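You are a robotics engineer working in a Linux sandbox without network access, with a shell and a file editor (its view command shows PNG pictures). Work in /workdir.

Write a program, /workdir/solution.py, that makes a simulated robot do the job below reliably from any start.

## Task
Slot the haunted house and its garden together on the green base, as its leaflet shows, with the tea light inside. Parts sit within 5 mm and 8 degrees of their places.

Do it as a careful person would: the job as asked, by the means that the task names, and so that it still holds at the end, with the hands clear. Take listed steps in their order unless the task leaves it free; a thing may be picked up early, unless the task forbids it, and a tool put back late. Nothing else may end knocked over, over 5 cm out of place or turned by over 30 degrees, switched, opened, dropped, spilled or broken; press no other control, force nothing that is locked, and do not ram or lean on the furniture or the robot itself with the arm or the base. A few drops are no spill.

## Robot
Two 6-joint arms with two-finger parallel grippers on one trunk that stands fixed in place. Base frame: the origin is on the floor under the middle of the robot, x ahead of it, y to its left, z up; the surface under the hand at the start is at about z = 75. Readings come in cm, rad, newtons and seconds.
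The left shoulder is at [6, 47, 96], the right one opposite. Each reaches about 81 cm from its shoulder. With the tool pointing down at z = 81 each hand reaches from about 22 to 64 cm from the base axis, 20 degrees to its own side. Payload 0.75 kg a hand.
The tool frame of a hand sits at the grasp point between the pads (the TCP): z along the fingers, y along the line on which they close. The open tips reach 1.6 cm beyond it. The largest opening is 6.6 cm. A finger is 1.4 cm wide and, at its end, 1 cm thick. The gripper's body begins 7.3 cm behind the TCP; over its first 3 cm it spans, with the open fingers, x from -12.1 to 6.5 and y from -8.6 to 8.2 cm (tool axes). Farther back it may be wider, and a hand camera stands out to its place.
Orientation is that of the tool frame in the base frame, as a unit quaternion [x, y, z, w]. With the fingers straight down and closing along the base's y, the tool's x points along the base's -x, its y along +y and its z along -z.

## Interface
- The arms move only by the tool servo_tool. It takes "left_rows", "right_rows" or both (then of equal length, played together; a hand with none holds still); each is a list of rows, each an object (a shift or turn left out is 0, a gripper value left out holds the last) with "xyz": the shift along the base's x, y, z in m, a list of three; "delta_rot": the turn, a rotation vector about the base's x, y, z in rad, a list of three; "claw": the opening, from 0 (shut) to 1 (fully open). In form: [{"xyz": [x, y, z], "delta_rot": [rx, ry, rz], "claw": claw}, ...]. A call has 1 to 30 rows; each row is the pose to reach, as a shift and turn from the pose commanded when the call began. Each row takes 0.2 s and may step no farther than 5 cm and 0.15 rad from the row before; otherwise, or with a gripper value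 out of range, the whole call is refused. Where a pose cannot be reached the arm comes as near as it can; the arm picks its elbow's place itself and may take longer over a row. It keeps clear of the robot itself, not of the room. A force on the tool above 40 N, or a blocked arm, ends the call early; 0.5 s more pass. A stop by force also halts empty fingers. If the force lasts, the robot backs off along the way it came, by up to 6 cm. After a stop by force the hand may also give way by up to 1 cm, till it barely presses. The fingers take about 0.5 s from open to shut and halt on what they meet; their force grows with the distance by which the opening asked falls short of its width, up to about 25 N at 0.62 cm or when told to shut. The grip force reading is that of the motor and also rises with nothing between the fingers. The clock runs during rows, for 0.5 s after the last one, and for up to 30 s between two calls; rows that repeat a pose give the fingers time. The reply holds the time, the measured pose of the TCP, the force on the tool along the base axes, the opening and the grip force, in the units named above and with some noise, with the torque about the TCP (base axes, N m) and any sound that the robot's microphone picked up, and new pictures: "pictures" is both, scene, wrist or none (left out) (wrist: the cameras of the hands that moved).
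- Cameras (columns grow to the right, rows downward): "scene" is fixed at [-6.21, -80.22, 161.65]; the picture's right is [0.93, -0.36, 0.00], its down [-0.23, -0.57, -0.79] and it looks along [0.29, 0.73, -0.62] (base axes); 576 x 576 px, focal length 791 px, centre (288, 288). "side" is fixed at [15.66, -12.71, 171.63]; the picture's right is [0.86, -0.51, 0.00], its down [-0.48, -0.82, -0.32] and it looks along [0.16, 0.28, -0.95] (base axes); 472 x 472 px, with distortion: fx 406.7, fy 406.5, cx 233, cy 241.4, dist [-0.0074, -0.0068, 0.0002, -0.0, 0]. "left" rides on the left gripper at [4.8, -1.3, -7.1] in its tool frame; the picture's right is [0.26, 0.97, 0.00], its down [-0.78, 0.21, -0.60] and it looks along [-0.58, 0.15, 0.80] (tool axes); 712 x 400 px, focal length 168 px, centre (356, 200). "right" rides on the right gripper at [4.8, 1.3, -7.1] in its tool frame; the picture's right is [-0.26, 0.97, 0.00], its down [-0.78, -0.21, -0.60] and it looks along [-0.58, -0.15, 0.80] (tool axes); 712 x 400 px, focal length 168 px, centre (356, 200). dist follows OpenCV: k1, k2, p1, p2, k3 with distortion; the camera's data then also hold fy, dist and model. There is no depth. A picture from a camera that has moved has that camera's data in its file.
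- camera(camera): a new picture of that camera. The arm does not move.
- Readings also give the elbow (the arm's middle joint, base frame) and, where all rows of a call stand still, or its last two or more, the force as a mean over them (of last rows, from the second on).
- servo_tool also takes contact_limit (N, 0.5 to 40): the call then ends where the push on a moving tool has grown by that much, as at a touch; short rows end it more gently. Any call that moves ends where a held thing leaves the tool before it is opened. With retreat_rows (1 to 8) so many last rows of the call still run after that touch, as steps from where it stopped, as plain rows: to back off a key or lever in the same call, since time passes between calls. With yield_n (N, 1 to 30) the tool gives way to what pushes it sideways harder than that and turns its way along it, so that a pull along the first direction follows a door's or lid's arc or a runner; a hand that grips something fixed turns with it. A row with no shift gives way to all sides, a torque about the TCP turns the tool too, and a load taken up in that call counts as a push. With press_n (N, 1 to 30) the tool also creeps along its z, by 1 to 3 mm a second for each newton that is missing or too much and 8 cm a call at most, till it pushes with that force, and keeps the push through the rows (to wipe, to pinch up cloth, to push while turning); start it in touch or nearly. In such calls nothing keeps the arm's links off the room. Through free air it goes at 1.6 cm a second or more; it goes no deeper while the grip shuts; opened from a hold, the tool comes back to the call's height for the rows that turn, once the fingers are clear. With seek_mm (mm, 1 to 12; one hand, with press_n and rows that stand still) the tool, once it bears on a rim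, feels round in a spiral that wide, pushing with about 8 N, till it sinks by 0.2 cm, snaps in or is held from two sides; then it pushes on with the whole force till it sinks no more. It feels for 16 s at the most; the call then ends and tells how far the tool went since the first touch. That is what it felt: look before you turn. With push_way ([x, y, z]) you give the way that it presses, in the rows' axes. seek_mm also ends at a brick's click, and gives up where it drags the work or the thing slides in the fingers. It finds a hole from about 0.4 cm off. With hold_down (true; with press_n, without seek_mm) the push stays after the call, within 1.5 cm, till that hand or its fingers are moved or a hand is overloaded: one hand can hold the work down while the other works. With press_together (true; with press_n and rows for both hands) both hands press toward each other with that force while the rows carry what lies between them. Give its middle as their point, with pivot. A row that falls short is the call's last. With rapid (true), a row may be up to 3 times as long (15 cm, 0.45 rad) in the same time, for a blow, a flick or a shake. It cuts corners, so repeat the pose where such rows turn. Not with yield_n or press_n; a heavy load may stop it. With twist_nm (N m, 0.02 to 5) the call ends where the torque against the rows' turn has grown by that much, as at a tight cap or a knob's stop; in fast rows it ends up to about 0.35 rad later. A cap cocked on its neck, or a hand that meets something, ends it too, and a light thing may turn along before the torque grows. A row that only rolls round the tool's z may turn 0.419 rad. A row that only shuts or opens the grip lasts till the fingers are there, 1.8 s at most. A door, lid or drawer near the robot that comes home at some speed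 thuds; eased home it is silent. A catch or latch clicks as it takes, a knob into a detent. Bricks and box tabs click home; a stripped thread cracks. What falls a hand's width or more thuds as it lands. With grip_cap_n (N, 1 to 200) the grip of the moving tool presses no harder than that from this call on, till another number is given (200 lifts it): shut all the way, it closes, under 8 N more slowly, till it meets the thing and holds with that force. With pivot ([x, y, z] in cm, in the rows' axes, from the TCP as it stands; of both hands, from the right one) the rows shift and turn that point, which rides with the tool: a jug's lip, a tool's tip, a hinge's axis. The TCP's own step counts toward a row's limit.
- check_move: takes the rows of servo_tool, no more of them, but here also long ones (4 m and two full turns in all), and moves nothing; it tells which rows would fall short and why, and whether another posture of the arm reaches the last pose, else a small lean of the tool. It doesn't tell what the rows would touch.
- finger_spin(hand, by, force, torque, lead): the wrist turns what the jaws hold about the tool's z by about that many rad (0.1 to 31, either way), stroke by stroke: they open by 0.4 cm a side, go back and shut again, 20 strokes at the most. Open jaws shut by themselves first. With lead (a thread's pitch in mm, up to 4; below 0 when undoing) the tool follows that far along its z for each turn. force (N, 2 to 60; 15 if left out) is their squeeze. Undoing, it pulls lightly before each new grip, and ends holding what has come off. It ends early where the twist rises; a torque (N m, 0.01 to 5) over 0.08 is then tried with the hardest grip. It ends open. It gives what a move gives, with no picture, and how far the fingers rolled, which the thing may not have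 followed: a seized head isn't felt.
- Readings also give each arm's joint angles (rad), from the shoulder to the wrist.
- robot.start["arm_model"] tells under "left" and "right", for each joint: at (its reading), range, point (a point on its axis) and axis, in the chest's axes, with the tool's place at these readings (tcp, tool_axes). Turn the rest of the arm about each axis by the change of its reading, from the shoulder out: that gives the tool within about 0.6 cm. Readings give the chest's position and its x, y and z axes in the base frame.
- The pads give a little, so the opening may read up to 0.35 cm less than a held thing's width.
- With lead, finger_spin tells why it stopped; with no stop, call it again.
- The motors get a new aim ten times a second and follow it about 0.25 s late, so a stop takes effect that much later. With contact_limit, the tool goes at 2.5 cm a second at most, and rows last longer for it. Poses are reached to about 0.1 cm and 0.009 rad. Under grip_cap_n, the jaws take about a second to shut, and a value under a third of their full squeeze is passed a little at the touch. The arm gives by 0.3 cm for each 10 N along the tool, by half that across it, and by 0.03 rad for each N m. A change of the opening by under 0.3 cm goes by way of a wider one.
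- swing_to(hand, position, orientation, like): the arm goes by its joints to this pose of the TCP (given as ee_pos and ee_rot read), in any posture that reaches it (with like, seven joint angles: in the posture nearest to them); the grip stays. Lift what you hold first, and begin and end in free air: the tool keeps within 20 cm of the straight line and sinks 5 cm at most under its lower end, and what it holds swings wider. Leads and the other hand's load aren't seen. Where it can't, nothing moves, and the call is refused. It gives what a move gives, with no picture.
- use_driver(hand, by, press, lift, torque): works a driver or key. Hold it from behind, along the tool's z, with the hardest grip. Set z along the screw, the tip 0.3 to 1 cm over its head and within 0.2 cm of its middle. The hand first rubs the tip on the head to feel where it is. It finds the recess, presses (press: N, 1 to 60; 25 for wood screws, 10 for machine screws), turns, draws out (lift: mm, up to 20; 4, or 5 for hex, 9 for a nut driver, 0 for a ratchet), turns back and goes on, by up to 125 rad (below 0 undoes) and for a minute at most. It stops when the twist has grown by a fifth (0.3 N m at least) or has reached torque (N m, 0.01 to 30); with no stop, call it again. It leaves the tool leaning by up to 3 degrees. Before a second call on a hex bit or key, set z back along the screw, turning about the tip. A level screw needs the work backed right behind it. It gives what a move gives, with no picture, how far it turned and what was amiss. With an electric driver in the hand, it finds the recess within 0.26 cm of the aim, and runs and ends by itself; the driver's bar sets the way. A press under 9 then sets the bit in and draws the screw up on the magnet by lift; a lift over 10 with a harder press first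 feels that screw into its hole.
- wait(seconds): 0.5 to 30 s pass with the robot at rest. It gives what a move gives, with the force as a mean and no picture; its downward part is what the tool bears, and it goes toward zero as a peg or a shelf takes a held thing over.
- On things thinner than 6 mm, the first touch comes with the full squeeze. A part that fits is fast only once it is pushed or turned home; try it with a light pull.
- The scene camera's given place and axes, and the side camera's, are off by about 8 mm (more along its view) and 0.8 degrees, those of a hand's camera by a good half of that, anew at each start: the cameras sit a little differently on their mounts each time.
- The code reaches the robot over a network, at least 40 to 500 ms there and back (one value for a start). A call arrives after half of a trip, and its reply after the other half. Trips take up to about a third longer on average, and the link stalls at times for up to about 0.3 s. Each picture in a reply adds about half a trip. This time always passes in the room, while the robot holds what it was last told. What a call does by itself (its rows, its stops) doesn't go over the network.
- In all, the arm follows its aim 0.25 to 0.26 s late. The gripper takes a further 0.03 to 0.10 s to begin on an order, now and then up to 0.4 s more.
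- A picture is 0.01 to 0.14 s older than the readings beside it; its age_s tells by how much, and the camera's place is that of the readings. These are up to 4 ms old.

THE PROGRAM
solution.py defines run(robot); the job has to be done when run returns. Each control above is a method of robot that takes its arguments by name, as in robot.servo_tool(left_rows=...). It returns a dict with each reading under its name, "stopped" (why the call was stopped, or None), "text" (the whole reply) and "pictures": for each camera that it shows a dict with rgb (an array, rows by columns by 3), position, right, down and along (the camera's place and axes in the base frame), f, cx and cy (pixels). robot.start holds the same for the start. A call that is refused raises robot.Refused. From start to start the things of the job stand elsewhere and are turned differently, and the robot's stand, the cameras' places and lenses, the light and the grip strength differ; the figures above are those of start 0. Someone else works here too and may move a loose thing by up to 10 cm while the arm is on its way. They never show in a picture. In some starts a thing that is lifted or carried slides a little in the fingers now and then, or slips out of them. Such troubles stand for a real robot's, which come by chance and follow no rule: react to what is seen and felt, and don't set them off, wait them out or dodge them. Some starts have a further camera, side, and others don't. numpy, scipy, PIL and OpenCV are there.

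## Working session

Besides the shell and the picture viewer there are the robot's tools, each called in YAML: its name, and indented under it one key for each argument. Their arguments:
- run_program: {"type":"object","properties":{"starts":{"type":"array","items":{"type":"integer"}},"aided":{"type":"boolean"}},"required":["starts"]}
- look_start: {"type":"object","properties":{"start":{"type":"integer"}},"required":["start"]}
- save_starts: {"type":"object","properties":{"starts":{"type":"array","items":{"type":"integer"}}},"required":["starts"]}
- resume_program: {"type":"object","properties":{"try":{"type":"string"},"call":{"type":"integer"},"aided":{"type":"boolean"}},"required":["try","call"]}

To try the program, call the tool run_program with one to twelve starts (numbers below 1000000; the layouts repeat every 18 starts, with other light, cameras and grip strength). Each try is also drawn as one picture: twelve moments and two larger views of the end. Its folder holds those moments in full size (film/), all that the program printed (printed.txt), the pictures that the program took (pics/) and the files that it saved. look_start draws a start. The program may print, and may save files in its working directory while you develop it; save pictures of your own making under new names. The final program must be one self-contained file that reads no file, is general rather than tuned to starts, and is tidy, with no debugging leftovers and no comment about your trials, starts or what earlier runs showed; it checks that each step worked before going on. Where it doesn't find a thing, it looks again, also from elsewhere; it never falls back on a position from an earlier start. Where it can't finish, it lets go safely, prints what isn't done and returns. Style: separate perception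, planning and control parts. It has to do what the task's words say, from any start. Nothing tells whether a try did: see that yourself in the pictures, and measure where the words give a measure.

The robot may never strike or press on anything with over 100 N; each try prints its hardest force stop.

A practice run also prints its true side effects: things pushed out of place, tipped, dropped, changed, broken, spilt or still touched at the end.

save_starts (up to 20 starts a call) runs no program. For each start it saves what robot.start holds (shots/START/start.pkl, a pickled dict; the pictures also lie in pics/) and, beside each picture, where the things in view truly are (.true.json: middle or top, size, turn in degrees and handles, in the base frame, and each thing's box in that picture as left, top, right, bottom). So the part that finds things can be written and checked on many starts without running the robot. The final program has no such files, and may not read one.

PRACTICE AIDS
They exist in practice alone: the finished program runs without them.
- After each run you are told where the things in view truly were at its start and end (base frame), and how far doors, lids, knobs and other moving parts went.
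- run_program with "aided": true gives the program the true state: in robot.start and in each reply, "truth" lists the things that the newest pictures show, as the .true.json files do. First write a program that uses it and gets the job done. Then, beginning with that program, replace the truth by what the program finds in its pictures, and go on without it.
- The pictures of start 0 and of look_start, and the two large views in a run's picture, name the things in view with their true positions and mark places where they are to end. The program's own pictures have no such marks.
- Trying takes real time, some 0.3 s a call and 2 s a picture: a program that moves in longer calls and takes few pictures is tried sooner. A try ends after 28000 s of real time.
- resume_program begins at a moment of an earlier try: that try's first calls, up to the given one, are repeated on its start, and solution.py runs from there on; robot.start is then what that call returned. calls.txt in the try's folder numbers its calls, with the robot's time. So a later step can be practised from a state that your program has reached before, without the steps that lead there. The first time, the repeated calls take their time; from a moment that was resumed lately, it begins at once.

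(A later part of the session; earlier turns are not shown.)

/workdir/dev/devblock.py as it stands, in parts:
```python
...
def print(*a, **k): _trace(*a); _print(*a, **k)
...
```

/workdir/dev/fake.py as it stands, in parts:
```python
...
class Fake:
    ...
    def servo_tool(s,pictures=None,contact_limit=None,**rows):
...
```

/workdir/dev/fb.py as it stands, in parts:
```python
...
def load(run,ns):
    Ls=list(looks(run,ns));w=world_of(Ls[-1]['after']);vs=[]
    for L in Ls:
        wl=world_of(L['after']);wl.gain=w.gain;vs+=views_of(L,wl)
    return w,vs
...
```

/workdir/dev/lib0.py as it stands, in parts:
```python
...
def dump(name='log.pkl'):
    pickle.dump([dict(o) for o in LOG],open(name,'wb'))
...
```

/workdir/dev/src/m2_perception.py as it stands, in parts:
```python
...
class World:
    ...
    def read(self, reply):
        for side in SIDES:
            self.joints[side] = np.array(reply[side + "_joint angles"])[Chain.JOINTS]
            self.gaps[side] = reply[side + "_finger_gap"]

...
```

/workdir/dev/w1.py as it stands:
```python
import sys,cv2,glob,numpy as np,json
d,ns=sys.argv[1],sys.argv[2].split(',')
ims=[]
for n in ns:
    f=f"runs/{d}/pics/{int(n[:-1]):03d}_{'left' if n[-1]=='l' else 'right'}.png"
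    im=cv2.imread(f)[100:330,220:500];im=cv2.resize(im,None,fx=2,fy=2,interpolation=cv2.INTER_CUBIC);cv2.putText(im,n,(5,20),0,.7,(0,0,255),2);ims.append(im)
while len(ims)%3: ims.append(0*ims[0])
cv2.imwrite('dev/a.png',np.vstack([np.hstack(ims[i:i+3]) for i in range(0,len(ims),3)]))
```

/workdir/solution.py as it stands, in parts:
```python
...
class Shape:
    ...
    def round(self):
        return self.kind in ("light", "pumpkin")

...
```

```bash
cd /workdir && grep XX runs/029_start75/trace.txt | cut -c1-150 | tail -36; echo; grep XX runs/029_start77/trace.txt | grep -A26 -m1 STUCK | cut -c1-150; cat dev/results.txt | cut -c1-150; cat dev/hooks.py | cut -c1-240; sed -n 365,395p runs/052_start120/calls.txt | tr '\n' ' '
```

```text
[51 162s] XX    pitch -4 f [-11.3  -9.8  -2.4] rise 0.12 gap 0.25 [ 0.  -0.1  0.  -3.   3. ]
[53 164s] XX    pitch 0 f [ 7.   7.5 -4.5] rise 0.13 gap 0.21 [-0.1 -0.2  0.  -3.   3. ]
[55 166s] XX    pitch 8 f [ 9.3 11.  -7.9] rise 0.30 gap 0.32 [-0.2 -0.4  0.1 -3.   2. ]
[57 170s] XX    pitch -8 f [-17.2 -16.9   4.9] rise 0.33 gap 0.27 [-0.1  0.1  0.1 -1.   3. ]
[59 172s] XX    pitch 0 f [ 7.5  7.  -3.8] rise 0.30 gap 0.28 [-0.1  0.   0.1 -2.   3. ]
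[61 175s] XX    pitch 12 f [  8.2  11.8 -10.8] rise 0.43 gap 0.32 [-0.2 -0.5  0.1 -3.   3. ]
[63 179s] XX    pitch -12 f [-21.6 -21.    4.2] rise 0.47 gap 0.29 [-0.2  0.3  0.1 -1.   5. ]
[65 182s] XX    pitch 0 f [ 8.2  9.  -4.7] rise 0.49 gap 0.24 [-0.1  0.1  0.1 -2.   4. ]
[67 184s] XX    yaw 12 f [-8.6 -4.3 -3.7] rise 0.45 gap 0.6 [ 0.  0.  0. -2.  3.]
[69 187s] XX    yaw -12 f [ 7.1  3.3 -2. ] rise 0.55 gap 0.38 [-0.2 -0.1  0.  -3.   2. ]
[71 190s] XX    yaw 0 f [-5.9 -3.3 -2.9] rise 0.50 gap 0.27 [-0.1 -0.1  0.  -3.   2. ]
[73 193s] XX    pitch 16 f [11.7 15.  -8.2] rise 0.58 gap 0.29 [-0.2 -0.6  0.1 -3.   4. ]
[74 194s] XX    pitch -16 f [14.  15.  -8.5] rise 0.56 gap 0.23 [-0.1 -0.6  0.1  0.   5. ]
[76 197s] XX    pitch 0 f [-9.2 -8.6  1.2] rise 0.63 gap 0.25 [ 0.  -0.2  0.  -2.   3. ]
[78 200s] XX    yaw 25 f [-10.4  -5.3  -1.4] rise 0.64 gap 0.94 [ 0.  -0.1  0.  -2.   3. ]
[80 205s] XX    yaw -25 f [4.1 1.8 0.5] rise 0.66 gap 0.81 [-0.2 -0.2  0.  -3.   1. ]
[82 208s] XX    yaw 0 f [-7.7 -4.8 -1.1] rise 0.63 gap 0.26 [-0.1 -0.2  0.  -3.   2. ]
[84 212s] XX    pitch 16 f [11.3 14.5 -7.2] rise 0.71 gap 0.28 [-0.2 -0.6  0.1 -3.   4. ]
[85 212s] XX    pitch -16 f [11.5 13.3 -6.7] rise 0.75 gap 0.24 [-0.1 -0.6  0.1 -1.   5. ]
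[87 216s] XX    pitch 0 f [-8.4 -7.2  1. ] rise 0.77 gap 0.25 [ 0.1 -0.3  0.  -2.   4. ]
[91 220s] XX    after None [-0.1 -0.1  0.  -3.   2. ]
[92 221s] XX end [-0.1 -0.1  0.  -3.   2. ]
[101 240s] XX at forked tree left [ 44.2  -4.8  80.9 -90.    0. ] [-0.    1.75  6.3 ] [117.56 117.56 -18.62]
[105 244s] XX fork dx 0.24 dy 0.09 dz -0.16 r -0.2 y -0.5 mv -0.08 0.27 pull -4.1 rise 0.35 
[112 251s] XX fork dx -0.22 dy -0.14 dz 0.31 r 0.5 y 0.1 mv 0.23 0.27 pull -2.3 rise 1.16 
[119 259s] XX fork dx 0.45 dy 0.09 dz 0.51 r 0.8 y 0.7 mv 0.02 0.28 pull -2.9 rise 0.69 
[126 267s] XX fork dx -0.25 dy -0.41 dz -0.39 r 0.9 y 1.3 mv 0.41 0.28 pull -1.5 rise 0.42 
[133 274s] XX fork dx -0.31 dy 0.06 dz -0.14 r 0.3 y -0.2 mv 0.07 0.27 pull -1.6 rise 0.63 
[140 283s] XX fork dx 0.43 dy 0.11 dz 0.28 r -0.7 y -0.7 mv -0.11 0.26 pull -2.5 rise 0.58 
[147 290s] XX fork dx 0.06 dy -0.05 dz 0.21 r -0.8 y 1.6 mv -0.02 0.26 pull -2.0 rise 0.41 
[154 298s] XX fork dx -0.14 dy 0.32 dz -0.08 r -0.4 y 1.1 mv -0.21 0.25 pull -2.1 rise 0.40 
[162 307s] XX fork dx 0.07 dy -0.00 dz 0.22 r -0.9 y -2.7 mv -0.03 0.28 pull -8.5 rise 0.39 
[169 315s] XX fork dx 0.19 dy 0.15 dz -0.10 r -0.7 y -0.4 mv -0.11 0.24 pull -1.1 rise 1.15 
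[176 323s] XX fork dx -0.03 dy 0.13 dz 0.22 r 0.3 y -0.8 mv -0.08 0.27 pull -2.0 rise 0.61 
[183 331s] XX fork dx 0.02 dy -0.07 dz 0.16 r -0.6 y 1.3 mv -0.02 0.0 pull -2.3 rise 0.99 
[187 336s] XX end [ 0.   4.4 -3.2  0.  84. ]

[83 240s] XX moon dx 0.05 dy 0.14 dz -0.04 r -0.5 y -1.1 mv -0.08 0.25 pull -11.9 rise 0.08 STUCK [-0.1 -0.1  0.  -2.   2. ]
[85 242s] XX    pitch 4 f [10.3  6.2 -6.2] rise -0.03 gap 0.3 [-0.2 -0.2  0.  -3.   1. ]
[87 244s] XX    pitch -4 f [-6.2 -3.7  0.8] rise 0.14 gap 0.24 [-0.1 -0.1  0.  -3.   3. ]
[89 246s] XX    pitch 0 f [ 9.   4.7 -4.3] rise 0.10 gap 0.25 [-0.1 -0.2  0.  -3.   2. ]
[91 248s] XX    pitch 8 f [10.8  8.3 -7.2] rise 0.10 gap 0.27 [-0.2 -0.3  0.  -3.   2. ]
[93 251s] XX    pitch -8 f [-17.7  -9.5   0.8] rise 0.29 gap 0.27 [ 0.  0.  0. -3.  3.]
[95 254s] XX    pitch 0 f [ 0.6  1.4 -0.8] rise 0.19 gap 0.26 [-0.3 -0.1  0.  -1.   1. ]
[97 256s] XX    pitch 12 f [13.4 10.8 -7.1] rise 0.23 gap 0.29 [-0.2 -0.4  0.1 -1.   3. ]
[99 260s] XX    pitch -12 f [-6.2 -7.8  8.6] rise 0.27 gap 0.29 [-0.1  0.2  0.1  0.   4. ]
[101 263s] XX    pitch 0 f [-10.9  -0.5  -9.7] rise 0.35 gap 0.24 [-0.1 -0.2  0.1 -2.   2. ]
[103 265s] XX    yaw 12 f [-1.  -0.1  1.9] rise -0.39 gap 0.67 [ 0.  -0.1  0.  -2.   4. ]
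[105 268s] XX    yaw -12 f [ -2.4  -0.6 -10.3] rise 0.31 gap 0.58 [-0.1 -0.4  0.1 -1.   3. ]
[107 270s] XX    yaw 0 f [-9.6 -2.1 -1.1] rise 0.33 gap 0.27 [-0.1 -0.3  0.  -3.   2. ]
[109 273s] XX    pitch 16 f [ 4.2 10.6 -1.5] rise 0.38 gap 0.24 [-0.2 -0.5  0.1 -3.   4. ]
[110 274s] XX    pitch -16 f [ 7.7 10.8 -1.6] rise 0.29 gap 0.25 [-0.2 -0.6  0.1 -1.   4. ]
[112 277s] XX    pitch 0 f [-7.  -3.6  0.3] rise 0.38 gap 0.26 [ 0.  -0.3  0.   0.   4. ]
[113 278s] XX    yaw 25 f [-10.   -3.7   1.8] rise 0.44 gap 0.26 [-0.1 -0.2  0.  -3.   3. ]
[115 281s] XX    yaw -25 f [ 8.2  0.3 -2.1] rise 0.48 gap 0.91 [-0.2 -0.2  0.  -3.   2. ]
[117 284s] XX    yaw 0 f [-7.1 -2.5  0.9] rise 0.52 gap 0.25 [-0.1 -0.2  0.  -3.   2. ]
[119 287s] XX    pitch 16 f [ 7.4  8.8 -1.8] rise 0.37 gap 0.29 [-0.2 -0.5  0.1 -3.   3. ]
[120 288s] XX    pitch -16 f [ 8.8 10.  -1.6] rise 0.33 gap 0.22 [-0.2 -0.5  0.1 -1.   4. ]
[122 291s] XX    pitch 0 f [-14.1  -6.7   2.4] rise 0.60 gap 0.26 [-0.1 -0.2  0.  -2.   3. ]
[126 296s] XX    after None [-0.1 -0.1  0.  -3.   2. ]
[127 297s] XX end [-0.1 -0.1  0.  -3.   2. ]
[136 310s] XX at forked tree right [ 54.2  -9.8  80.9 -90.    0. ] [-0.   -1.75  6.3 ] [-117.56  117.56   18.62]
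[140 314s] XX fork dx 0.12 dy -0.14 dz 0.05 r 0.7 y 0.9 mv 0.14 0.27 pull -4.9 rise 0.13 
[147 321s] XX fork dx -0.15 dy -0.11 dz -0.14 r 0.9 y 1.1 mv 0.08 0.28 pull -4.1 rise 0.15 
XX fork z 6.3 s0.38: 70 grips, fine [ 0.  -0.1  0.   0.   0. ] bias 0.0 1.0 mv [ 0.2   0.22  0.41  0.4   0.07 -0.06] mean 0.20
XX fork z 6.3 full: 2 grips, STUCK [-0.2 -0.1  0.  -2.   1. ] bias 0.0 1.0 mv [-0.09 -0.18] mean -0.13
XX fork z 5.2 full: 12 grips, STUCK [ 0.4 -0.1  0.   0.  -1. ] bias 0.0 1.0 mv [ 0.31  0.02  0.34 -0.12  0.21 -0.2 ] mean 0.15
XX fork z 3.4 full: 24 grips, fine [ 0.1 -0.1  0.   0.   0. ] bias 0.0 1.0 mv [ 0.07  0.12  0.2  -0.09  0.25  0.25] mean 0.10
XX fork z 3.4 full: 24 grips, fine [0.1 0.  0.  0.  0. ] bias 0.08 -0.8 mv [ 0.02 -0.15 -0.03 -0.18  0.02 -0.04] mean -0.08
XX moon z 2.6 full: 24 grips, fine [-0.2  0.   0.   0.   2. ] bias 0.0 1.0 mv [ 0.22  0.14  0.14  0.    0.03 -0.11] mean 0.09
XX moon z 2.6 full: 24 grips, fine [0.2 0.  0.  0.  2. ] bias 0.08 -0.8 mv [ 0.11 -0.4  -0.1  -0.01 -0.04 -0.05] mean -0.17
XX moon z 2.6 full: 16 grips, fine [-0.2 -0.1  0.   0.   2. ] bias -0.1 -1.0 mv [ 0.    0.2   0.    0.18  0.03 -0.08] mean 0.00
_wrap(Job, 'take', lambda s, n, t: f"{n} {t.side} lean {angle_between((t.source @ t.grip)[:3,2], -UP):.0f} pinch {apply(t.grip, TIP)} at {t.source[:3,3]} tilt {angle_between(t.source[:3,2], UP):.0f} -> {t.place.parent} {t.place.final}")
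_wrap(Job, 'put', lambda s, n, p: f"{n} {s.world.parent[n]} {p.parent} {p.final} {p.local[:3,3]}")
_wrap(Job, 'sits', None, lambda s, r, w: f"{r} h {w.height():.2f} {np.array(deviation(w.name, s.world.frame(w.name), w.place.frame(s.world)))} {(inverse(w.place.frame(s.world)) @ s.world.frame(w.name))[:3,3]}")
_wrap(Job, 'enter', None, lambda s, r, w, e: f"{w.name} e {e} aside {w.aside} h {w.height():.2f} off {s.arms.miss(w.side, w.tool(w.height()), w.foot())[:2]} F {s.arms.push(w.side):.1f}")
_lower0 = Job.lower
def _lower(s, w, floor, force):
    _S['steps'] = []; _S['way'] = w
    try: _lower0(s, w, floor, force)
    finally: say(f"  lower {w.name} floor {floor} force {force}: " + ' '.join(_S.pop('steps')))
Job.lower = _lower
_wrap(Job, 'true_up', lambda s, w: _rel(s.world.within(w.name, 'base')), lambda s, r, w: _rel(s.world.within(w.name, 'base')))
_wrap(Job, 'search', lambda s, *a: a)
_wrap(Job, 'survey', lambda s: '', lambda s, r: '\n'.join(f"{n} {_rel(s.world.frame(n))}" for n in s.world.things() if n not in RACKED) + f"\n{ {k: np.degrees(v) for k, v in s.world.offset.items()} }")
_wrap(Job, 'park', lambda s, a, *b: a)
_wrap(Job, 'calibrate', None, lambda s, r, a: f"{a} {to_twist(inverse(CAMERA_MOUNT[a]) @ s.world.local[eye(a)])}")
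_wrap(Arms, 'grip', None, lambda s, r, side, gap: f"{gap:.2f} gap {s.world.gaps[side]} force {s.reply[side + '_gripper_force']}")
_settle0 = Arms.settle
def _settle(s, side, tool, about, *a, **k):
    n = _S['n']; r = _settle0(s, side, tool, about, *a, **k); m = s.miss(side, tool, about)
    say(f"    settle {_S['n'] - n} calls -> {r:.1f} {m[:3]} {np.degrees(m[3:])}"); return r
Arms.settle = _settle
_line0 = Arms.line
def _line(s, side, tool, *b, **k):
    a = s.world.frame(side); r = _line0(s, side, tool, *b, **k)
    if 'steps' in _S: _S['steps'].append(f"{_S['way'].height():.2f}({s.push(side):.0f}){'' if r else '!'}")
    elif k or not r: say(f"    line {r} asked {tool[:3,3] - a[:3,3]} got {s.world.frame(side)[:3,3] - a[:3,3]} force {s.reply[side + '_wrist_force']} gap {s.world.gaps[side]}")
    return r
Arms.line = _line
_wrap(Job, 'review', lambda s, n: '', lambda s, r, n: r)
_dip0 = Arms.dip
def _dip(s, side, depth, **k):
    a = s.world.frame(side); r = _dip0(s, side, depth, **k)
    say(f"    dip {r} asked {depth:.2f} got {s.world.frame(side)[:3,3] - a[:3,3]} force {s.reply[side + '_wrist_force']}")
    return r
Arms.dip = _dip
365 742.8 s servo_tool 366 743.7 s servo_tool 367 744.5 s servo_tool 368 745.5 s servo_tool 369 746.2 s servo_tool 370 747.6 s servo_tool 371 748.5 s servo_tool 372 749.5 s servo_tool 373 750.7 s servo_tool 374 751.7 s servo_tool 375 752.8 s servo_tool 376 754.4 s servo_tool 377 755.2 s servo_tool 378 756.4 s servo_tool 379 758.8 s servo_tool 380 759.9 s servo_tool 381 760.6 s servo_tool 382 765.7 s servo_tool 383 769.9 s servo_tool 384 770.8 s servo_tool 385 784.1 s servo_tool 386 786.0 s servo_tool 387 790.7 s servo_tool 388 791.5 s servo_tool 389 795.9 s servo_tool 390 796.7 s servo_tool 391 797.8 s servo_tool 392 798.6 s servo_tool 393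 799.5 s servo_tool 394 800.3 s servo_tool 395 801.7 s servo_tool 
```

```bash
cd /workdir && cat > dev/w2.py <<'E'
# for all plate grips: the two-stage shut, how far the hand moved in each stage and the forces
import sys,glob,pickle,numpy as np,re
np.set_printoptions(precision=2,suppress=True,linewidth=200)
from scipy.spatial.transform import Rotation as R
rows=[]
for d in sorted(glob.glob('runs/048_*')+glob.glob('runs/043_*')):
    lg=pickle.load(open(d+'/log.pkl','rb'))
    takes=[(int(m[1]),m[2]) for m in re.finditer(r'\[(\d+) \d+s\] take ([a-z ]+?) (?:left|right)',open(d+'/trace.txt').read())]
    for i,e in enumerate(lg):
        for s in ('left','right'):
            r=e['args'].get(s+'_rows',[{}])[0]
            if abs(r.get('claw',9)-.38/6.6)<1e-4:
                seq=lg[i-1:i+6];name=([t for t in takes if t[0]<=e['n']] or [(0,'?')])[-1][1]
                Rm=R.from_quat(seq[0][s+'_ee_rot']).as_matrix();P=np.array([x[s+'_ee_pos'] for x in seq]);dP=np.diff(P,axis=0)
                F=np.array([x[s+'_wrist_force'] for x in seq])
                rows.append((d[5:],e['n'],name,dP@Rm[:,1],dP[:,2],F@Rm[:,1],[x[s+'_gripper_force'] for x in seq],[x[s+'_finger_gap'] for x in seq],F[:,2]))
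print(len(rows))
pickle.dump(rows,open('dev/w2.pkl','wb'))
for k,lab in enumerate(('ease','relax','shut','relax2','lift')):
    a=np.array([r[3][k] for r in rows]);z=np.array([r[4][k] for r in rows]);f=np.array([r[5][k+1] for r in rows])
    print(lab,'dy',np.percentile(abs(a),[50,90,99,100]),'dz',np.percentile(z,[1,10,50,90,99]),'Fy',np.percentile(abs(f),[50,90,99,100]),'g',np.percentile([r[6][k+1] for r in rows],[1,50,90,99,100]),'gap',np.percentile([r[7][k+1] for r in rows],[0,10,50,90,100]))
import collections
for name in sorted({r[2] for r in rows}):
    q=[r for r in rows if r[2]==name]
    print(f'{name:18}',len(q),'Fy ease',np.percentile([abs(r[5][1]) for r in q],[50,90,100]),'Fy shut',np.percentile([abs(r[5][3]) for r in q],[50,90,100]),'mv shut',np.percentile([abs(r[3][2]) for r in q],[50,90,100]),'pull',np.percentile([r[8][5] for r in q],[0,10,50]))
E
python3 dev/w2.py
```

```text
361
ease dy [0.05 0.15 0.27 0.34] dz [-0.54 -0.26 -0.06  0.04  0.21] Fy [1.26 3.62 6.81 9.03] g [0.   0.1  0.7  1.84 2.5 ] gap [0.29 0.32 0.38 0.43 0.5 ]
relax dy [0.04 0.14 0.24 0.26] dz [-0.26 -0.1   0.    0.11  0.3 ] Fy [1.39 3.46 5.93 7.21] g [ 0.    0.1   1.    1.98 31.7 ] gap [0.25 0.33 0.38 0.43 0.5 ]
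shut dy [0.05 0.2  0.31 0.47] dz [-0.17 -0.08  0.01  0.11  0.22] Fy [1.51 3.95 6.58 8.17] g [24.56 32.6  33.2  33.6  33.8 ] gap [0.14 0.17 0.2  0.27 0.32]
relax2 dy [0.   0.04 0.14 0.22] dz [-0.04  0.    0.    0.03  0.22] Fy [1.39 4.11 6.94 8.32] g [24.5 32.5 33.3 33.7 34. ] gap [0.14 0.17 0.2  0.27 0.32]
lift dy [0.1  0.27 0.56 0.71] dz [0.57 1.15 1.49 1.75 1.9 ] Fy [0.59 1.81 4.95 7.29] g [24.5 32.6 33.3 33.6 33.8] gap [0.13 0.17 0.2  0.27 0.32]
bat                26 Fy ease [2.41 3.97 4.35] Fy shut [0.85 2.11 3.1 ] mv shut [0.04 0.19 0.26] pull [-4.5  -4.2  -3.55]
door wall          24 Fy ease [1.84 4.43 6.46] Fy shut [1.78 3.07 4.46] mv shut [0.03 0.19 0.47] pull [-4.7  -3.9  -3.05]
first fence        22 Fy ease [0.84 1.76 1.93] Fy shut [2.25 6.25 8.17] mv shut [0.07 0.22 0.27] pull [-4.2  -3.88 -3.05]
first side wall    24 Fy ease [1.34 3.44 4.1 ] Fy shut [1.44 3.84 5.74] mv shut [0.06 0.18 0.27] pull [-3.7  -3.57 -3.  ]
forked tree        35 Fy ease [2.07 6.13 9.03] Fy shut [3.03 5.02 5.93] mv shut [0.06 0.18 0.31] pull [-6.3  -3.64 -2.8 ]
gate               22 Fy ease [1.72 3.81 5.55] Fy shut [1.09 3.03 4.73] mv shut [0.06 0.19 0.23] pull [-4.1  -3.9  -3.45]
ghost              23 Fy ease [0.96 2.16 4.41] Fy shut [1.08 2.88 4.35] mv shut [0.05 0.2  0.27] pull [-4.2  -3.82 -2.9 ]
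gravestone         26 Fy ease [1.09 3.35 4.77] Fy shut [1.53 2.89 6.98] mv shut [0.07 0.22 0.3 ] pull [-8.8  -5.   -2.85]
moon               22 Fy ease [1.6  5.15 6.95] Fy shut [2.19 6.12 7.46] mv shut [0.03 0.08 0.12] pull [-3.8  -3.59 -2.85]
rear wall          24 Fy ease [1.19 3.44 7.97] Fy shut [1.47 3.09 3.74] mv shut [0.1  0.21 0.25] pull [-3.8  -3.67 -3.1 ]
roof               24 Fy ease [1.39 4.12 4.58] Fy shut [1.34 3.68 4.86] mv shut [0.02 0.09 0.17] pull [-4.  -3.7 -3.1]
second fence       22 Fy ease [0.48 1.46 1.9 ] Fy shut [2.48 3.68 5.43] mv shut [0.04 0.16 0.36] pull [-3.6  -3.4  -3.05]
second side wall   24 Fy ease [0.89 1.89 4.5 ] Fy shut [2.13 3.28 4.32] mv shut [0.09 0.2  0.31] pull [-4.7  -3.87 -3.1 ]
tall tree          43 Fy ease [1.11 3.37 5.49] Fy shut [1.86 4.39 5.39] mv shut [0.05 0.19 0.3 ] pull [-7.9  -3.48 -2.8 ]
```

```bash
cd /workdir && python3 - <<'E'
import pickle,glob,os,numpy as np
lg=pickle.load(open('runs/048_start104/log.pkl','rb'))
a=[e['n'] for e in lg if e['args'].get('pictures')]
b=sorted({int(os.path.basename(f).split('_')[0]) for f in glob.glob('runs/048_start104/pics/*.png')})[1:]
print(len(a),len(b));d=np.array(b[:len(a)])-np.array(a[:len(b)]);print([(a[i],d[i]) for i in range(len(d)) if i==0 or d[i]!=d[i-1]])
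k=[i for i in range(1,len(d)) if d[i]!=d[i-1]][2]
for e in lg[a[k-1]-1:a[k]]: print(e['n'],e['time_s'],{k:(len(v),v[0].get('claw')) if isinstance(v,list) else v for k,v in e['args'].items()})
for r,lo,hi in (('120',335,385),('126',275,320)):
    t=[l.split() for l in open(f'runs/052_start{r}/calls.txt')];T={int(x[0]):float(x[1]) for x in t}
    print(r,' '.join(f'{n}:{T[n]-T[n-1]:.1f}' for n in range(lo,hi)))
E
python3 dev/w1.py 052_start120 369l,392r,394r,397l,426l,450l
```

```text
164 164
[(3, np.int64(0)), (5, np.int64(1)), (10, np.int64(2)), (14, np.int64(3)), (20, np.int64(5)), (22, np.int64(6)), (24, np.int64(7)), (26, np.int64(8)), (28, np.int64(9)), (30, np.int64(10)), (34, np.int64(12)), (38, np.int64(13)), (42, np.int64(15)), (46, np.int64(16)), (50, np.int64(17)), (56, np.int64(18)), (65, np.int64(19)), (70, np.int64(20)), (76, np.int64(21)), (88, np.int64(22)), (103, np.int64(23)), (108, np.int64(24)), (111, np.int64(25)), (124, np.int64(26)), (138, np.int64(27)), (153, np.int64(28)), (164, np.int64(29)), (168, np.int64(30)), (192, np.int64(31)), (209, np.int64(32)), (226, np.int64(33)), (247, np.int64(34)), (262, np.int64(35)), (279, np.int64(36)), (299, np.int64(37)), (317, np.int64(38)), (335, np.int64(39)), (364, np.int64(40)), (385, np.int64(41)), (416, np.int64(42)), (445, np.int64(43)), (464, np.int64(44)), (492, np.int64(45)), (528, np.int64(46)), (560, np.int64(47)), (599, np.int64(48)), (640, np.int64(49)), (660, np.int64(50)), (691, np.int64(51)), (723, np.int64(52)), (762, np.int64(53)), (810, np.int64(54))]
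12 15.5 {'pictures': 'wrist', 'left_rows': (1, None)}
13 17.9 {'left_rows': (2, 1.0)}
14 18.8 {'pictures': 'wrist', 'left_rows': (1, None)}
120 335:2.0 336:3.8 337:1.0 338:0.7 339:0.8 340:1.2 341:0.7 342:1.0 343:0.8 344:1.4 345:0.9 346:1.0 347:1.3 348:0.9 349:0.8 350:1.8 351:0.8 352:1.1 353:2.9 354:4.5 355:3.7 356:0.8 357:4.3 358:0.8 359:12.3 360:0.8 361:1.7 362:3.0 363:0.8 364:0.8 365:0.8 366:0.9 367:0.8 368:1.0 369:0.7 370:1.4 371:0.9 372:1.0 373:1.2 374:1.0 375:1.1 376:1.6 377:0.8 378:1.2 379:2.4 380:1.1 381:0.7 382:5.1 383:4.2 384:0.9
126 275:0.8 276:1.2 277:0.8 278:1.5 279:1.0 280:1.1 281:1.2 282:1.0 283:1.3 284:1.6 285:0.8 286:1.2 287:1.9 288:4.4 289:0.9 290:5.1 291:0.8 292:15.2 293:5.0 294:1.0 295:0.8 296:3.0 297:1.6 298:0.8 299:0.8 300:1.2 301:0.9 302:1.0 303:0.8 304:1.4 305:0.8 306:1.3 307:1.0 308:1.2 309:1.0 310:1.6 311:0.8 312:1.2 313:1.9 314:2.6 315:0.7 316:4.2 317:0.8 318:14.5 319:0.8
```

View /workdir/dev/a.png

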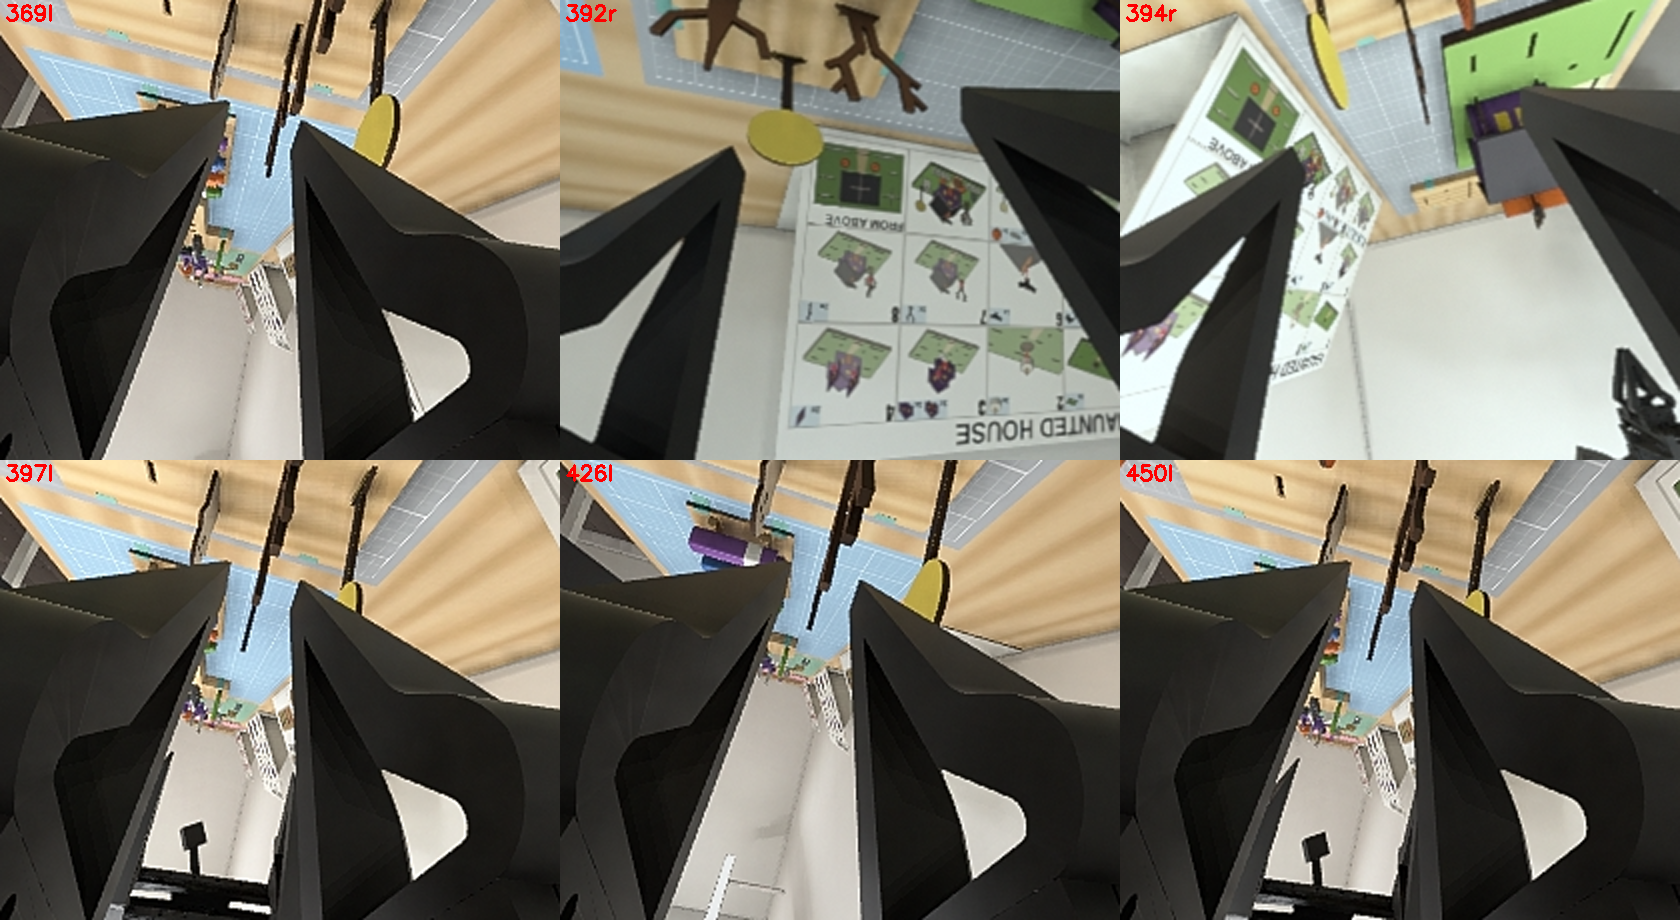

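```bash
cd /workdir && cat > dev/y1.py <<'E'
import numpy as np
np.set_printoptions(precision=2,suppress=True,linewidth=200)
def run(robot):
    q=open('/workdir/dev/queue.txt').read().split();open('/workdir/dev/queue.txt','w').write(' '.join(q[1:]))
    side,name,*steps=q[0].split(',')
    p0=np.array(robot.start[side+'_ee_pos']);print('XX',q[0],p0,robot.start[side+'_ee_rot'],robot.start[side+'_finger_gap'],robot.start[side+'_wrist_force'],robot.start[side+'_joint angles'])
    def call(lab,rows,pic=True,**k):
        r=robot.servo_tool(**{side+'_rows':rows},**(dict(pictures='scene') if pic else {}),**k)
        t=[[*t['centre'],t['yaw'],t.get('tilt',0)] for t in r.get('truth',[]) if name in t['name']] if pic else ''
        print('XX',lab,t,np.array(r[side+'_ee_pos'])-p0,'F',r[side+'_wrist_force'],'T',r[side+'_wrist_torque'],r[side+'_finger_gap'],r[side+'_gripper_force'],(r['stopped'] or '')[:60])
    still=lambda g:{'xyz':[0,0,0],'claw':g/6.6}
    for s in steps:
        if s=='t': call(s,[{'xyz':[0,0,0]}])
        elif s[0]=='g': call(s,[still(float(g)) for g in s[1:].split('/')])
        elif s[0]=='c': call(s,[still(0)]*2,grip_cap_n=float(s[1:]))
        elif s[0]=='m':
            v=np.array([float(x) for x in s[1:].split('/')])/100;call(s,[{'xyz':list(v*k/4)} for k in (1,2,3,4)])
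E
cp dev/y1.py solution.py; echo "left,forked,t,g0/0,m0/0/1.6,m0/0/1 right,bat,t,g0/0,t,g0/0,m0/0/1.6" > dev/queue.txt
```

```text
(no output)
```

resume_program:
  try: "052_start120"
  call: 341
  aided: true

```text
start 120: the program ran to its end; ended at 697 s after 4 calls; force stops 0; side effects: house fork is still touched; picture: runs/053_start120/film.png
truly, at the start (base frame, cm): slotted lawn base middle [37.1, 15.4, 75.7], turned -89.0 degrees; rear house wall middle [52.5, 39.5, 81.2], turned -90.0 degrees; door house wall middle [48.3, 39.5, 81.2], turned -90.0 degrees; short house wall middle [44.1, 39.5, 78.8], turned -90.0 degrees; short house wall middle [39.9, 39.5, 78.8], turned -90.0 degrees; plywood bat middle [40.8, -12.8, 77.2], turned -90.0 degrees; forked tree middle [49.2, -4.8, 80.9], turned -90.0 degrees; tall tree middle [49.2, -13.4, 80.9], turned -90.0 degrees; plywood moon middle [53.4, -9.0, 81.5], turned -90.0 degrees; plywood ghost middle [45.0, -13.0, 78.8], turned -90.0 degrees; plywood gravestone middle [40.8, -4.8, 77.9], turned -90.0 degrees; picket fence middle [35.7, 39.5, 77.4], turned -90.0 degrees; picket fence middle [31.5, 39.5, 77.4], turned -90.0 degrees; garden gate middle [45.0, -4.8, 78.3], turned -90.0 degrees; wooden pumpkin middle [29.0, -3.6, 76.8], turned 111.0 degrees; wooden pumpkin middle [29.1, -13.7, 76.8], turned 129.0 degrees
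truly, at the end (base frame, cm): slotted lawn base middle [37.2, 15.5, 75.7], turned -89.0 degrees; rear house wall middle [43.4, 15.7, 81.2], turned -89.0 degrees; door house wall middle [37.1, 15.5, 81.2], turned -89.0 degrees; short house wall middle [41.0, 11.7, 82.9], turned 1.0 degrees; short house wall middle [40.1, 19.6, 79.8], turned -179.0 degrees; plywood bat middle [38.8, 51.2, 76.6], turned -88.0 degrees; forked tree middle [49.2, -4.6, 82.1], turned -89.0 degrees; tall tree middle [49.2, -13.4, 80.9], turned -90.0 degrees; plywood moon middle [53.4, -9.0, 81.5], turned -90.0 degrees; plywood ghost middle [45.0, -13.0, 78.8], turned -90.0 degrees; plywood gravestone middle [40.8, -4.8, 77.9], turned -90.0 degrees; picket fence middle [35.7, 39.5, 77.4], turned -90.0 degrees; picket fence middle [31.5, 39.5, 77.4], turned -90.0 degrees; garden gate middle [45.0, -4.8, 78.3], turned -90.0 degrees; wooden pumpkin middle [29.4, -9.0, 76.4], turned -116.0 degrees; wooden pumpkin middle [29.1, -13.7, 76.8], turned 129.0 degrees
XX left,forked,t,g0/0,m0/0/1.6,m0/0/1 [49.64 -3.67 81.81] [0.647, 0.693, -0.237, 0.212] 0.45 [-1.8, 1.3, -0.7] [0.719, 1.089, 0.0, 0.714, 0.59, 0.977, -1.031]
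XX t [[49.2, -4.8, 80.9, -90.0, 0]] [0.   0.   0.01] F [-1.6, 1.9, 0.2] T [-0.06, -0.02, 0.05] 0.45 0.0 
XX g0/0 [[49.2, -4.8, 80.9, -89.0, 0]] [ 0.04 -0.04  0.01] F [5.7, -4.3, 1.0] T [0.11, 0.01, -0.11] 0.28 33.3 
XX m0/0/1.6 [[49.2, -4.8, 81.0, -89.0, 0]] [0.09 0.04 0.07] F [6.3, -7.6, -7.6] T [-0.39, -0.29, 0.05] 0.28 33.1 
XX m0/0/1 [[49.2, -4.6, 82.0, -89.0, 1]] [0.07 0.32 0.91] F [2.1, -0.4, -2.2] T [-0.01, -0.08, -0.01] 0.28 33.3
```

resume_program:
  try: "052_start126"
  call: 277
  aided: true

```text
start 126: the program ran to its end; ended at 541 s after 5 calls; force stops 0; side effects: house bat is still touched; picture: runs/054_start126/film.png
truly, at the start (base frame, cm): slotted lawn base middle [32.9, 8.3, 75.7], turned -92.0 degrees; rear house wall middle [47.5, 34.5, 81.2], turned -90.0 degrees; door house wall middle [43.3, 34.5, 81.2], turned -90.0 degrees; short house wall middle [39.1, 34.5, 78.8], turned -90.0 degrees; short house wall middle [34.9, 34.5, 78.8], turned -90.0 degrees; plywood bat middle [35.8, -17.8, 77.2], turned -90.0 degrees; forked tree middle [44.2, -9.8, 80.9], turned -90.0 degrees; tall tree middle [44.2, -18.4, 80.9], turned -90.0 degrees; plywood moon middle [48.4, -14.0, 81.5], turned -90.0 degrees; plywood ghost middle [40.0, -18.0, 78.8], turned -90.0 degrees; plywood gravestone middle [35.8, -9.8, 77.9], turned -90.0 degrees; picket fence middle [30.7, 34.5, 77.4], turned -90.0 degrees; picket fence middle [26.5, 34.5, 77.4], turned -90.0 degrees; garden gate middle [40.0, -9.8, 78.3], turned -90.0 degrees; wooden pumpkin middle [51.8, 4.3, 76.8], turned -88.0 degrees; wooden pumpkin middle [26.4, -21.0, 76.8], turned 132.0 degrees
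truly, at the end (base frame, cm): slotted lawn base middle [33.0, 8.2, 75.7], turned -92.0 degrees; rear house wall middle [39.3, 7.9, 81.2], turned -92.0 degrees; door house wall middle [26.5, 7.7, 76.6], turned -91.0 degrees; short house wall middle [35.9, 4.1, 79.8], turned -3.0 degrees; short house wall middle [36.1, 11.9, 79.8], turned -178.0 degrees; plywood bat middle [35.9, -17.8, 78.5], turned -90.0 degrees; forked tree middle [44.2, -9.8, 80.9], turned -90.0 degrees; tall tree middle [44.2, -18.4, 80.9], turned -90.0 degrees; plywood moon middle [48.4, -14.0, 81.5], turned -90.0 degrees; plywood ghost middle [40.0, -18.0, 78.8], turned -90.0 degrees; plywood gravestone middle [35.8, -9.8, 77.9], turned -90.0 degrees; picket fence middle [30.7, 34.5, 77.4], turned -90.0 degrees; picket fence middle [26.5, 34.5, 77.4], turned -90.0 degrees; garden gate middle [40.0, -9.8, 78.3], turned -90.0 degrees; wooden pumpkin middle [51.8, 4.3, 76.8], turned -88.0 degrees; wooden pumpkin middle [26.4, -21.0, 76.8], turned 132.0 degrees
XX right,bat,t,g0/0,t,g0/0,m0/0/1.6 [ 36.3  -19.4   79.19] [-0.66, 0.707, 0.199, 0.16] 0.27 [0.8, 0.6, -0.6] [0.522, 0.431, 0.0, 2.075, 0.909, 0.597, -1.742]
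XX t [[35.8, -17.7, 77.3, -90.0, 0]] [0.   0.01 0.  ] F [0.3, 0.5, -0.1] T [0.02, 0.11, 0.05] 0.27 33.3 
XX g0/0 [[35.8, -17.7, 77.3, -90.0, 0]] [0.   0.01 0.01] F [0.5, 0.3, 0.1] T [-0.02, 0.11, 0.05] 0.27 32.9 
XX t [[35.8, -17.7, 77.3, -90.0, 0]] [0.   0.02 0.01] F [0.9, -0.9, 0.3] T [-0.05, 0.11, 0.06] 0.27 33.2 
XX g0/0 [[35.8, -17.7, 77.3, -90.0, 0]] [0.   0.02 0.01] F [0.2, 0.4, 0.2] T [0.0, 0.11, 0.07] 0.27 32.7 
XX m0/0/1.6 [[35.9, -17.8, 78.5, -90.0, 0]] [ 0.   -0.04  1.14] F [1.2, 1.1, -3.2] T [0.01, -0.11, -0.02] 0.25 32.6
```

```bash
cd /workdir && cp dev/bak/clean_A.py solution.py && diff -rq dev/src dev/bak/src17; ls runs | tail -4; ls runs/030_start75 runs/030_start77 runs/041_start77 runs/042_start77 runs/050_start75; grep -o "_CFG = .*" runs/04[0-2]_*/solution.py runs/05[01]_*/solution.py; cat dev/x40.py | cut -c1-250 | head -40
```

```text
052_start129
052_start130
053_start120
054_start126
runs/030_start75:
calls.txt
end.pkl
film
film.png
log.pkl
looks.pkl
pics
printed.txt
solution.py
state_38.pkl
trace.txt

runs/030_start77:
calls.txt
end.pkl
film
film.png
log.pkl
looks.pkl
pics
printed.txt
solution.py
state_57.pkl
trace.txt

runs/041_start77:
calls.txt
end.pkl
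film
film.png
log.pkl
looks.pkl
pics
printed.txt
solution.py
trace.txt

runs/042_start77:
calls.txt
end.pkl
film
film.png
log.pkl
looks.pkl
pics
printed.txt
solution.py
trace.txt

runs/050_start75:
calls.txt
end.pkl
film
film.png
log.pkl
looks.pkl
pics
printed.txt
solution.py
state_38.pkl
state_81.pkl
trace.txt
runs/040_start77/solution.py:_CFG = {'exp': '/workdir/dev/x36.py', 'state': '/workdir/runs/030_start77/state_57.pkl'}
runs/041_start77/solution.py:_CFG = {'exp': '/workdir/dev/x36.py', 'state': '/workdir/runs/030_start77/state_57.pkl'}
runs/042_start77/solution.py:_CFG = {'exp': '/workdir/dev/x36.py', 'state': '/workdir/runs/030_start77/state_57.pkl'}
runs/050_start75/solution.py:_CFG = {'exp': '/workdir/dev/x42.py', 'state': '/workdir/runs/030_start75/state_38.pkl'}
runs/051_start75/solution.py:_CFG = {'exp': '/workdir/dev/x42.py', 'state': '/workdir/runs/030_start75/state_38.pkl'}
exec(open('/workdir/dev/xlib.py').read())
def out(line): say(line); _print(line, file=open('/workdir/dev/results40.txt', 'a'))
name = "tall tree"; rng = np.random.default_rng(int(time.time()))
job.fit('forked tree'); job.advance(name)
side, T = reach(name); Gr = inverse(world.frame(name)) @ T
out(f"XX start {side} {world.parent[name]} {Gr[:3,3]}")
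def attempt(off, tag, gap=0.0):
    T = world.frame(name) @ Gr
    arms.settle(side, T @ pose(*TIP) @ from_twist(off) @ pose(*-TIP), AT_TIPS, GRASP_TOLERANCE, 1)
    m = arms.miss(side, T, AT_TIPS); a = world.frame(side)
    arms.shut(side, PLY); b = world.frame(side); d = to_twist(inverse(a) @ b); gp = world.gaps[side]
    arms.line(side, moved(b, 0.9 * UP), 0.4, pressing=True); pull = arms.push(side); rise = world.frame(side)[2, 3] - b[2, 3]
    tq = arms.reply[side + '_wrist_torque']
    bound = pull < -4.6 or rise < 0.3
    t1 = (truth('base', side) - base0, known(name) - tree0) if bound else ''
    out(f"XX {tag} dy {-m[1]:.2f} r {-np.degrees(m[3]):.1f} y {-np.degrees(m[5]):.1f} mv {d[1]:.2f} gap {gp} pull {pull} rise {rise:.2f} T {tq} {t1}")
    arms.line(side, moved(b, -0.3 * UP), 0.4, pressing=True); arms.relax(side)
    arms.grip(side, 1.9)
    return bound
base0 = truth('base', side); tree0 = known(name)
for k in range(45):
    if k % 5 == 4:
        world.loosen('base', spread((0.15, 0.15, 0.005), (0.01, 0.01, 0.6))); world.loosen(name, spread(0.1, 1)); job.look(side, focus=name)
        base0 = truth('base', side); tree0 = known(name); out(f"XX look {_rel(world.within(name, 'base'))} {base0} {tree0}")
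    off = rng.standard_normal(6) * spread((0.1, 0.15, 0.05), (2.0, 1, 1.5))
    if attempt(off, k):
        world.loosen('base', spread((0.3, 0.3, 0.005), (0.01, 0.01, 1))); world.loosen(name, spread(0.1, 1)); job.look(side, focus=name)
        base0 = truth('base', side); tree0 = known(name); out(f"XX look {_rel(world.within(name, 'base'))} {base0} {tree0}")
        if attempt(np.zeros(6), 'again') and attempt(np.zeros(6), 'again2') and attempt(np.zeros(6), 'again3'): break
job.withdraw(side)
```

```bash
cd /workdir && cmp solution.py runs/052_start116/solution.py && echo "identical to the tested file"; python3 - <<'E'
import numpy as np
P=np.array([(6.2,0),(-.2,0),(3,-4),(3,4),(3,0),(4.3,10),(4.3,10),(6.4,-10.3),(1,-10.3),(-2.8,10),(-7.4,-7.8),(-7.4,7.8),(-7.4,0),(-3.9,4.2),(-3.9,-5.2)])
D={116:"31.4 10.3 -93|37.8 10.0 31.3 10.3 34.3 6.2 34.7 14.2 34.6 10.2 36.3 20.0 36.3 20.0 37.2 -0.3 31.9 0.0 29.2 20.5 23.6 2.9 24.5 18.5 24.0 10.8 27.8 14.8 27.2 5.3",
117:"38.0 13.2 -96|44.2 12.6 37.8 13.2 40.6 8.9 41.3 16.8 41.0 12.9 43.3 22.6 43.3 22.6 43.4 2.3 38.0 2.7 36.2 23.3 29.9 6.1 31.4 21.6 30.7 13.9 34.6 17.7 33.7 8.4",
118:"32.3 11.7 -95|38.4 11.2 32.1 11.8 34.9 7.5 35.6 15.5 35.3 11.5 37.4 21.3 37.4 21.3 37.7 0.9 32.4 1.4 30.4 21.9 24.3 4.6 25.6 20.1 24.9 12.4 28.8 16.2 28.0 6.9",
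119:"33.6 10.7 -92|39.8 10.5 33.4 10.7 36.5 6.6 36.7 14.6 36.6 10.8 38.1 20.6 38.1 20.6 39.7 0.2 34.3 0.4 31.1 20.8 26.0 3.2 26.4 18.8 26.2 11.0 29.9 15.0 29.6 5.6",
122:"41.6 11.7 -91|47.8 11.6 41.4 11.8 44.5 7.7 44.7 15.7 44.7 11.7 46.0 21.6 46.1 21.6 47.8 1.3 42.4 1.4 39.1 21.8 34.1 4.2 34.4 19.8 34.3 12.0 37.9 16.0 37.6 6.7",
123:"31.6 13.3 -90|37.7 13.3 31.4 13.3 34.5 9.3 34.5 17.4 34.4 13.3 35.7 23.2 35.8 23.2 37.9 3.0 32.5 3.0 28.8 23.3 24.1 5.5 24.2 21.1 24.2 13.4 27.7 17.5 27.6 8.1",
125:"38.7 11.5 -91|44.9 11.4 38.5 11.5 41.7 7.4 41.8 15.4 41.7 11.4 43.2 21.5 43.1 21.5 45.3 1.1 39.6 1.1 36.1 21.6 31.2 3.8 31.4 19.4 31.4 11.7 34.9 15.7 34.8 6.4",
129:"32.8 16.3 -88|39.0 16.5 32.6 16.3 36.0 12.4 35.6 20.4 35.9 16.4 36.8 26.4 36.8 26.4 39.6 6.3 34.2 6.1 29.7 26.3 25.7 8.3 25.2 23.8 25.5 16.1 28.8 20.4 29.2 11.0",
130:"37.5 14.3 -85|43.7 14.7 37.3 14.3 40.8 10.5 40.2 18.5 40.5 14.5 41.0 24.6 40.9 24.7 44.7 4.5 39.3 4.1 33.9 24.0 30.7 5.9 29.4 21.4 30.1 13.7 33.3 18.2 34.0 8.8"}
for k,s in D.items():
    b,p=(np.array(x.split(),float) for x in s.split('|'));a=np.radians(b[2]+90)
    R=np.array([[np.cos(a),-np.sin(a)],[np.sin(a),np.cos(a)]])
    print(k,'worst offset mm',round(10*np.linalg.norm((p.reshape(-1,2)-b[:2])@R-P,axis=1).max(),1))
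E
```

```text
identical to the tested file
116 worst offset mm 2.1
117 worst offset mm 1.7
118 worst offset mm 0.9
119 worst offset mm 2.0
122 worst offset mm 2.0
123 worst offset mm 2.2
125 worst offset mm 3.8
129 worst offset mm 1.2
130 worst offset mm 1.4
```

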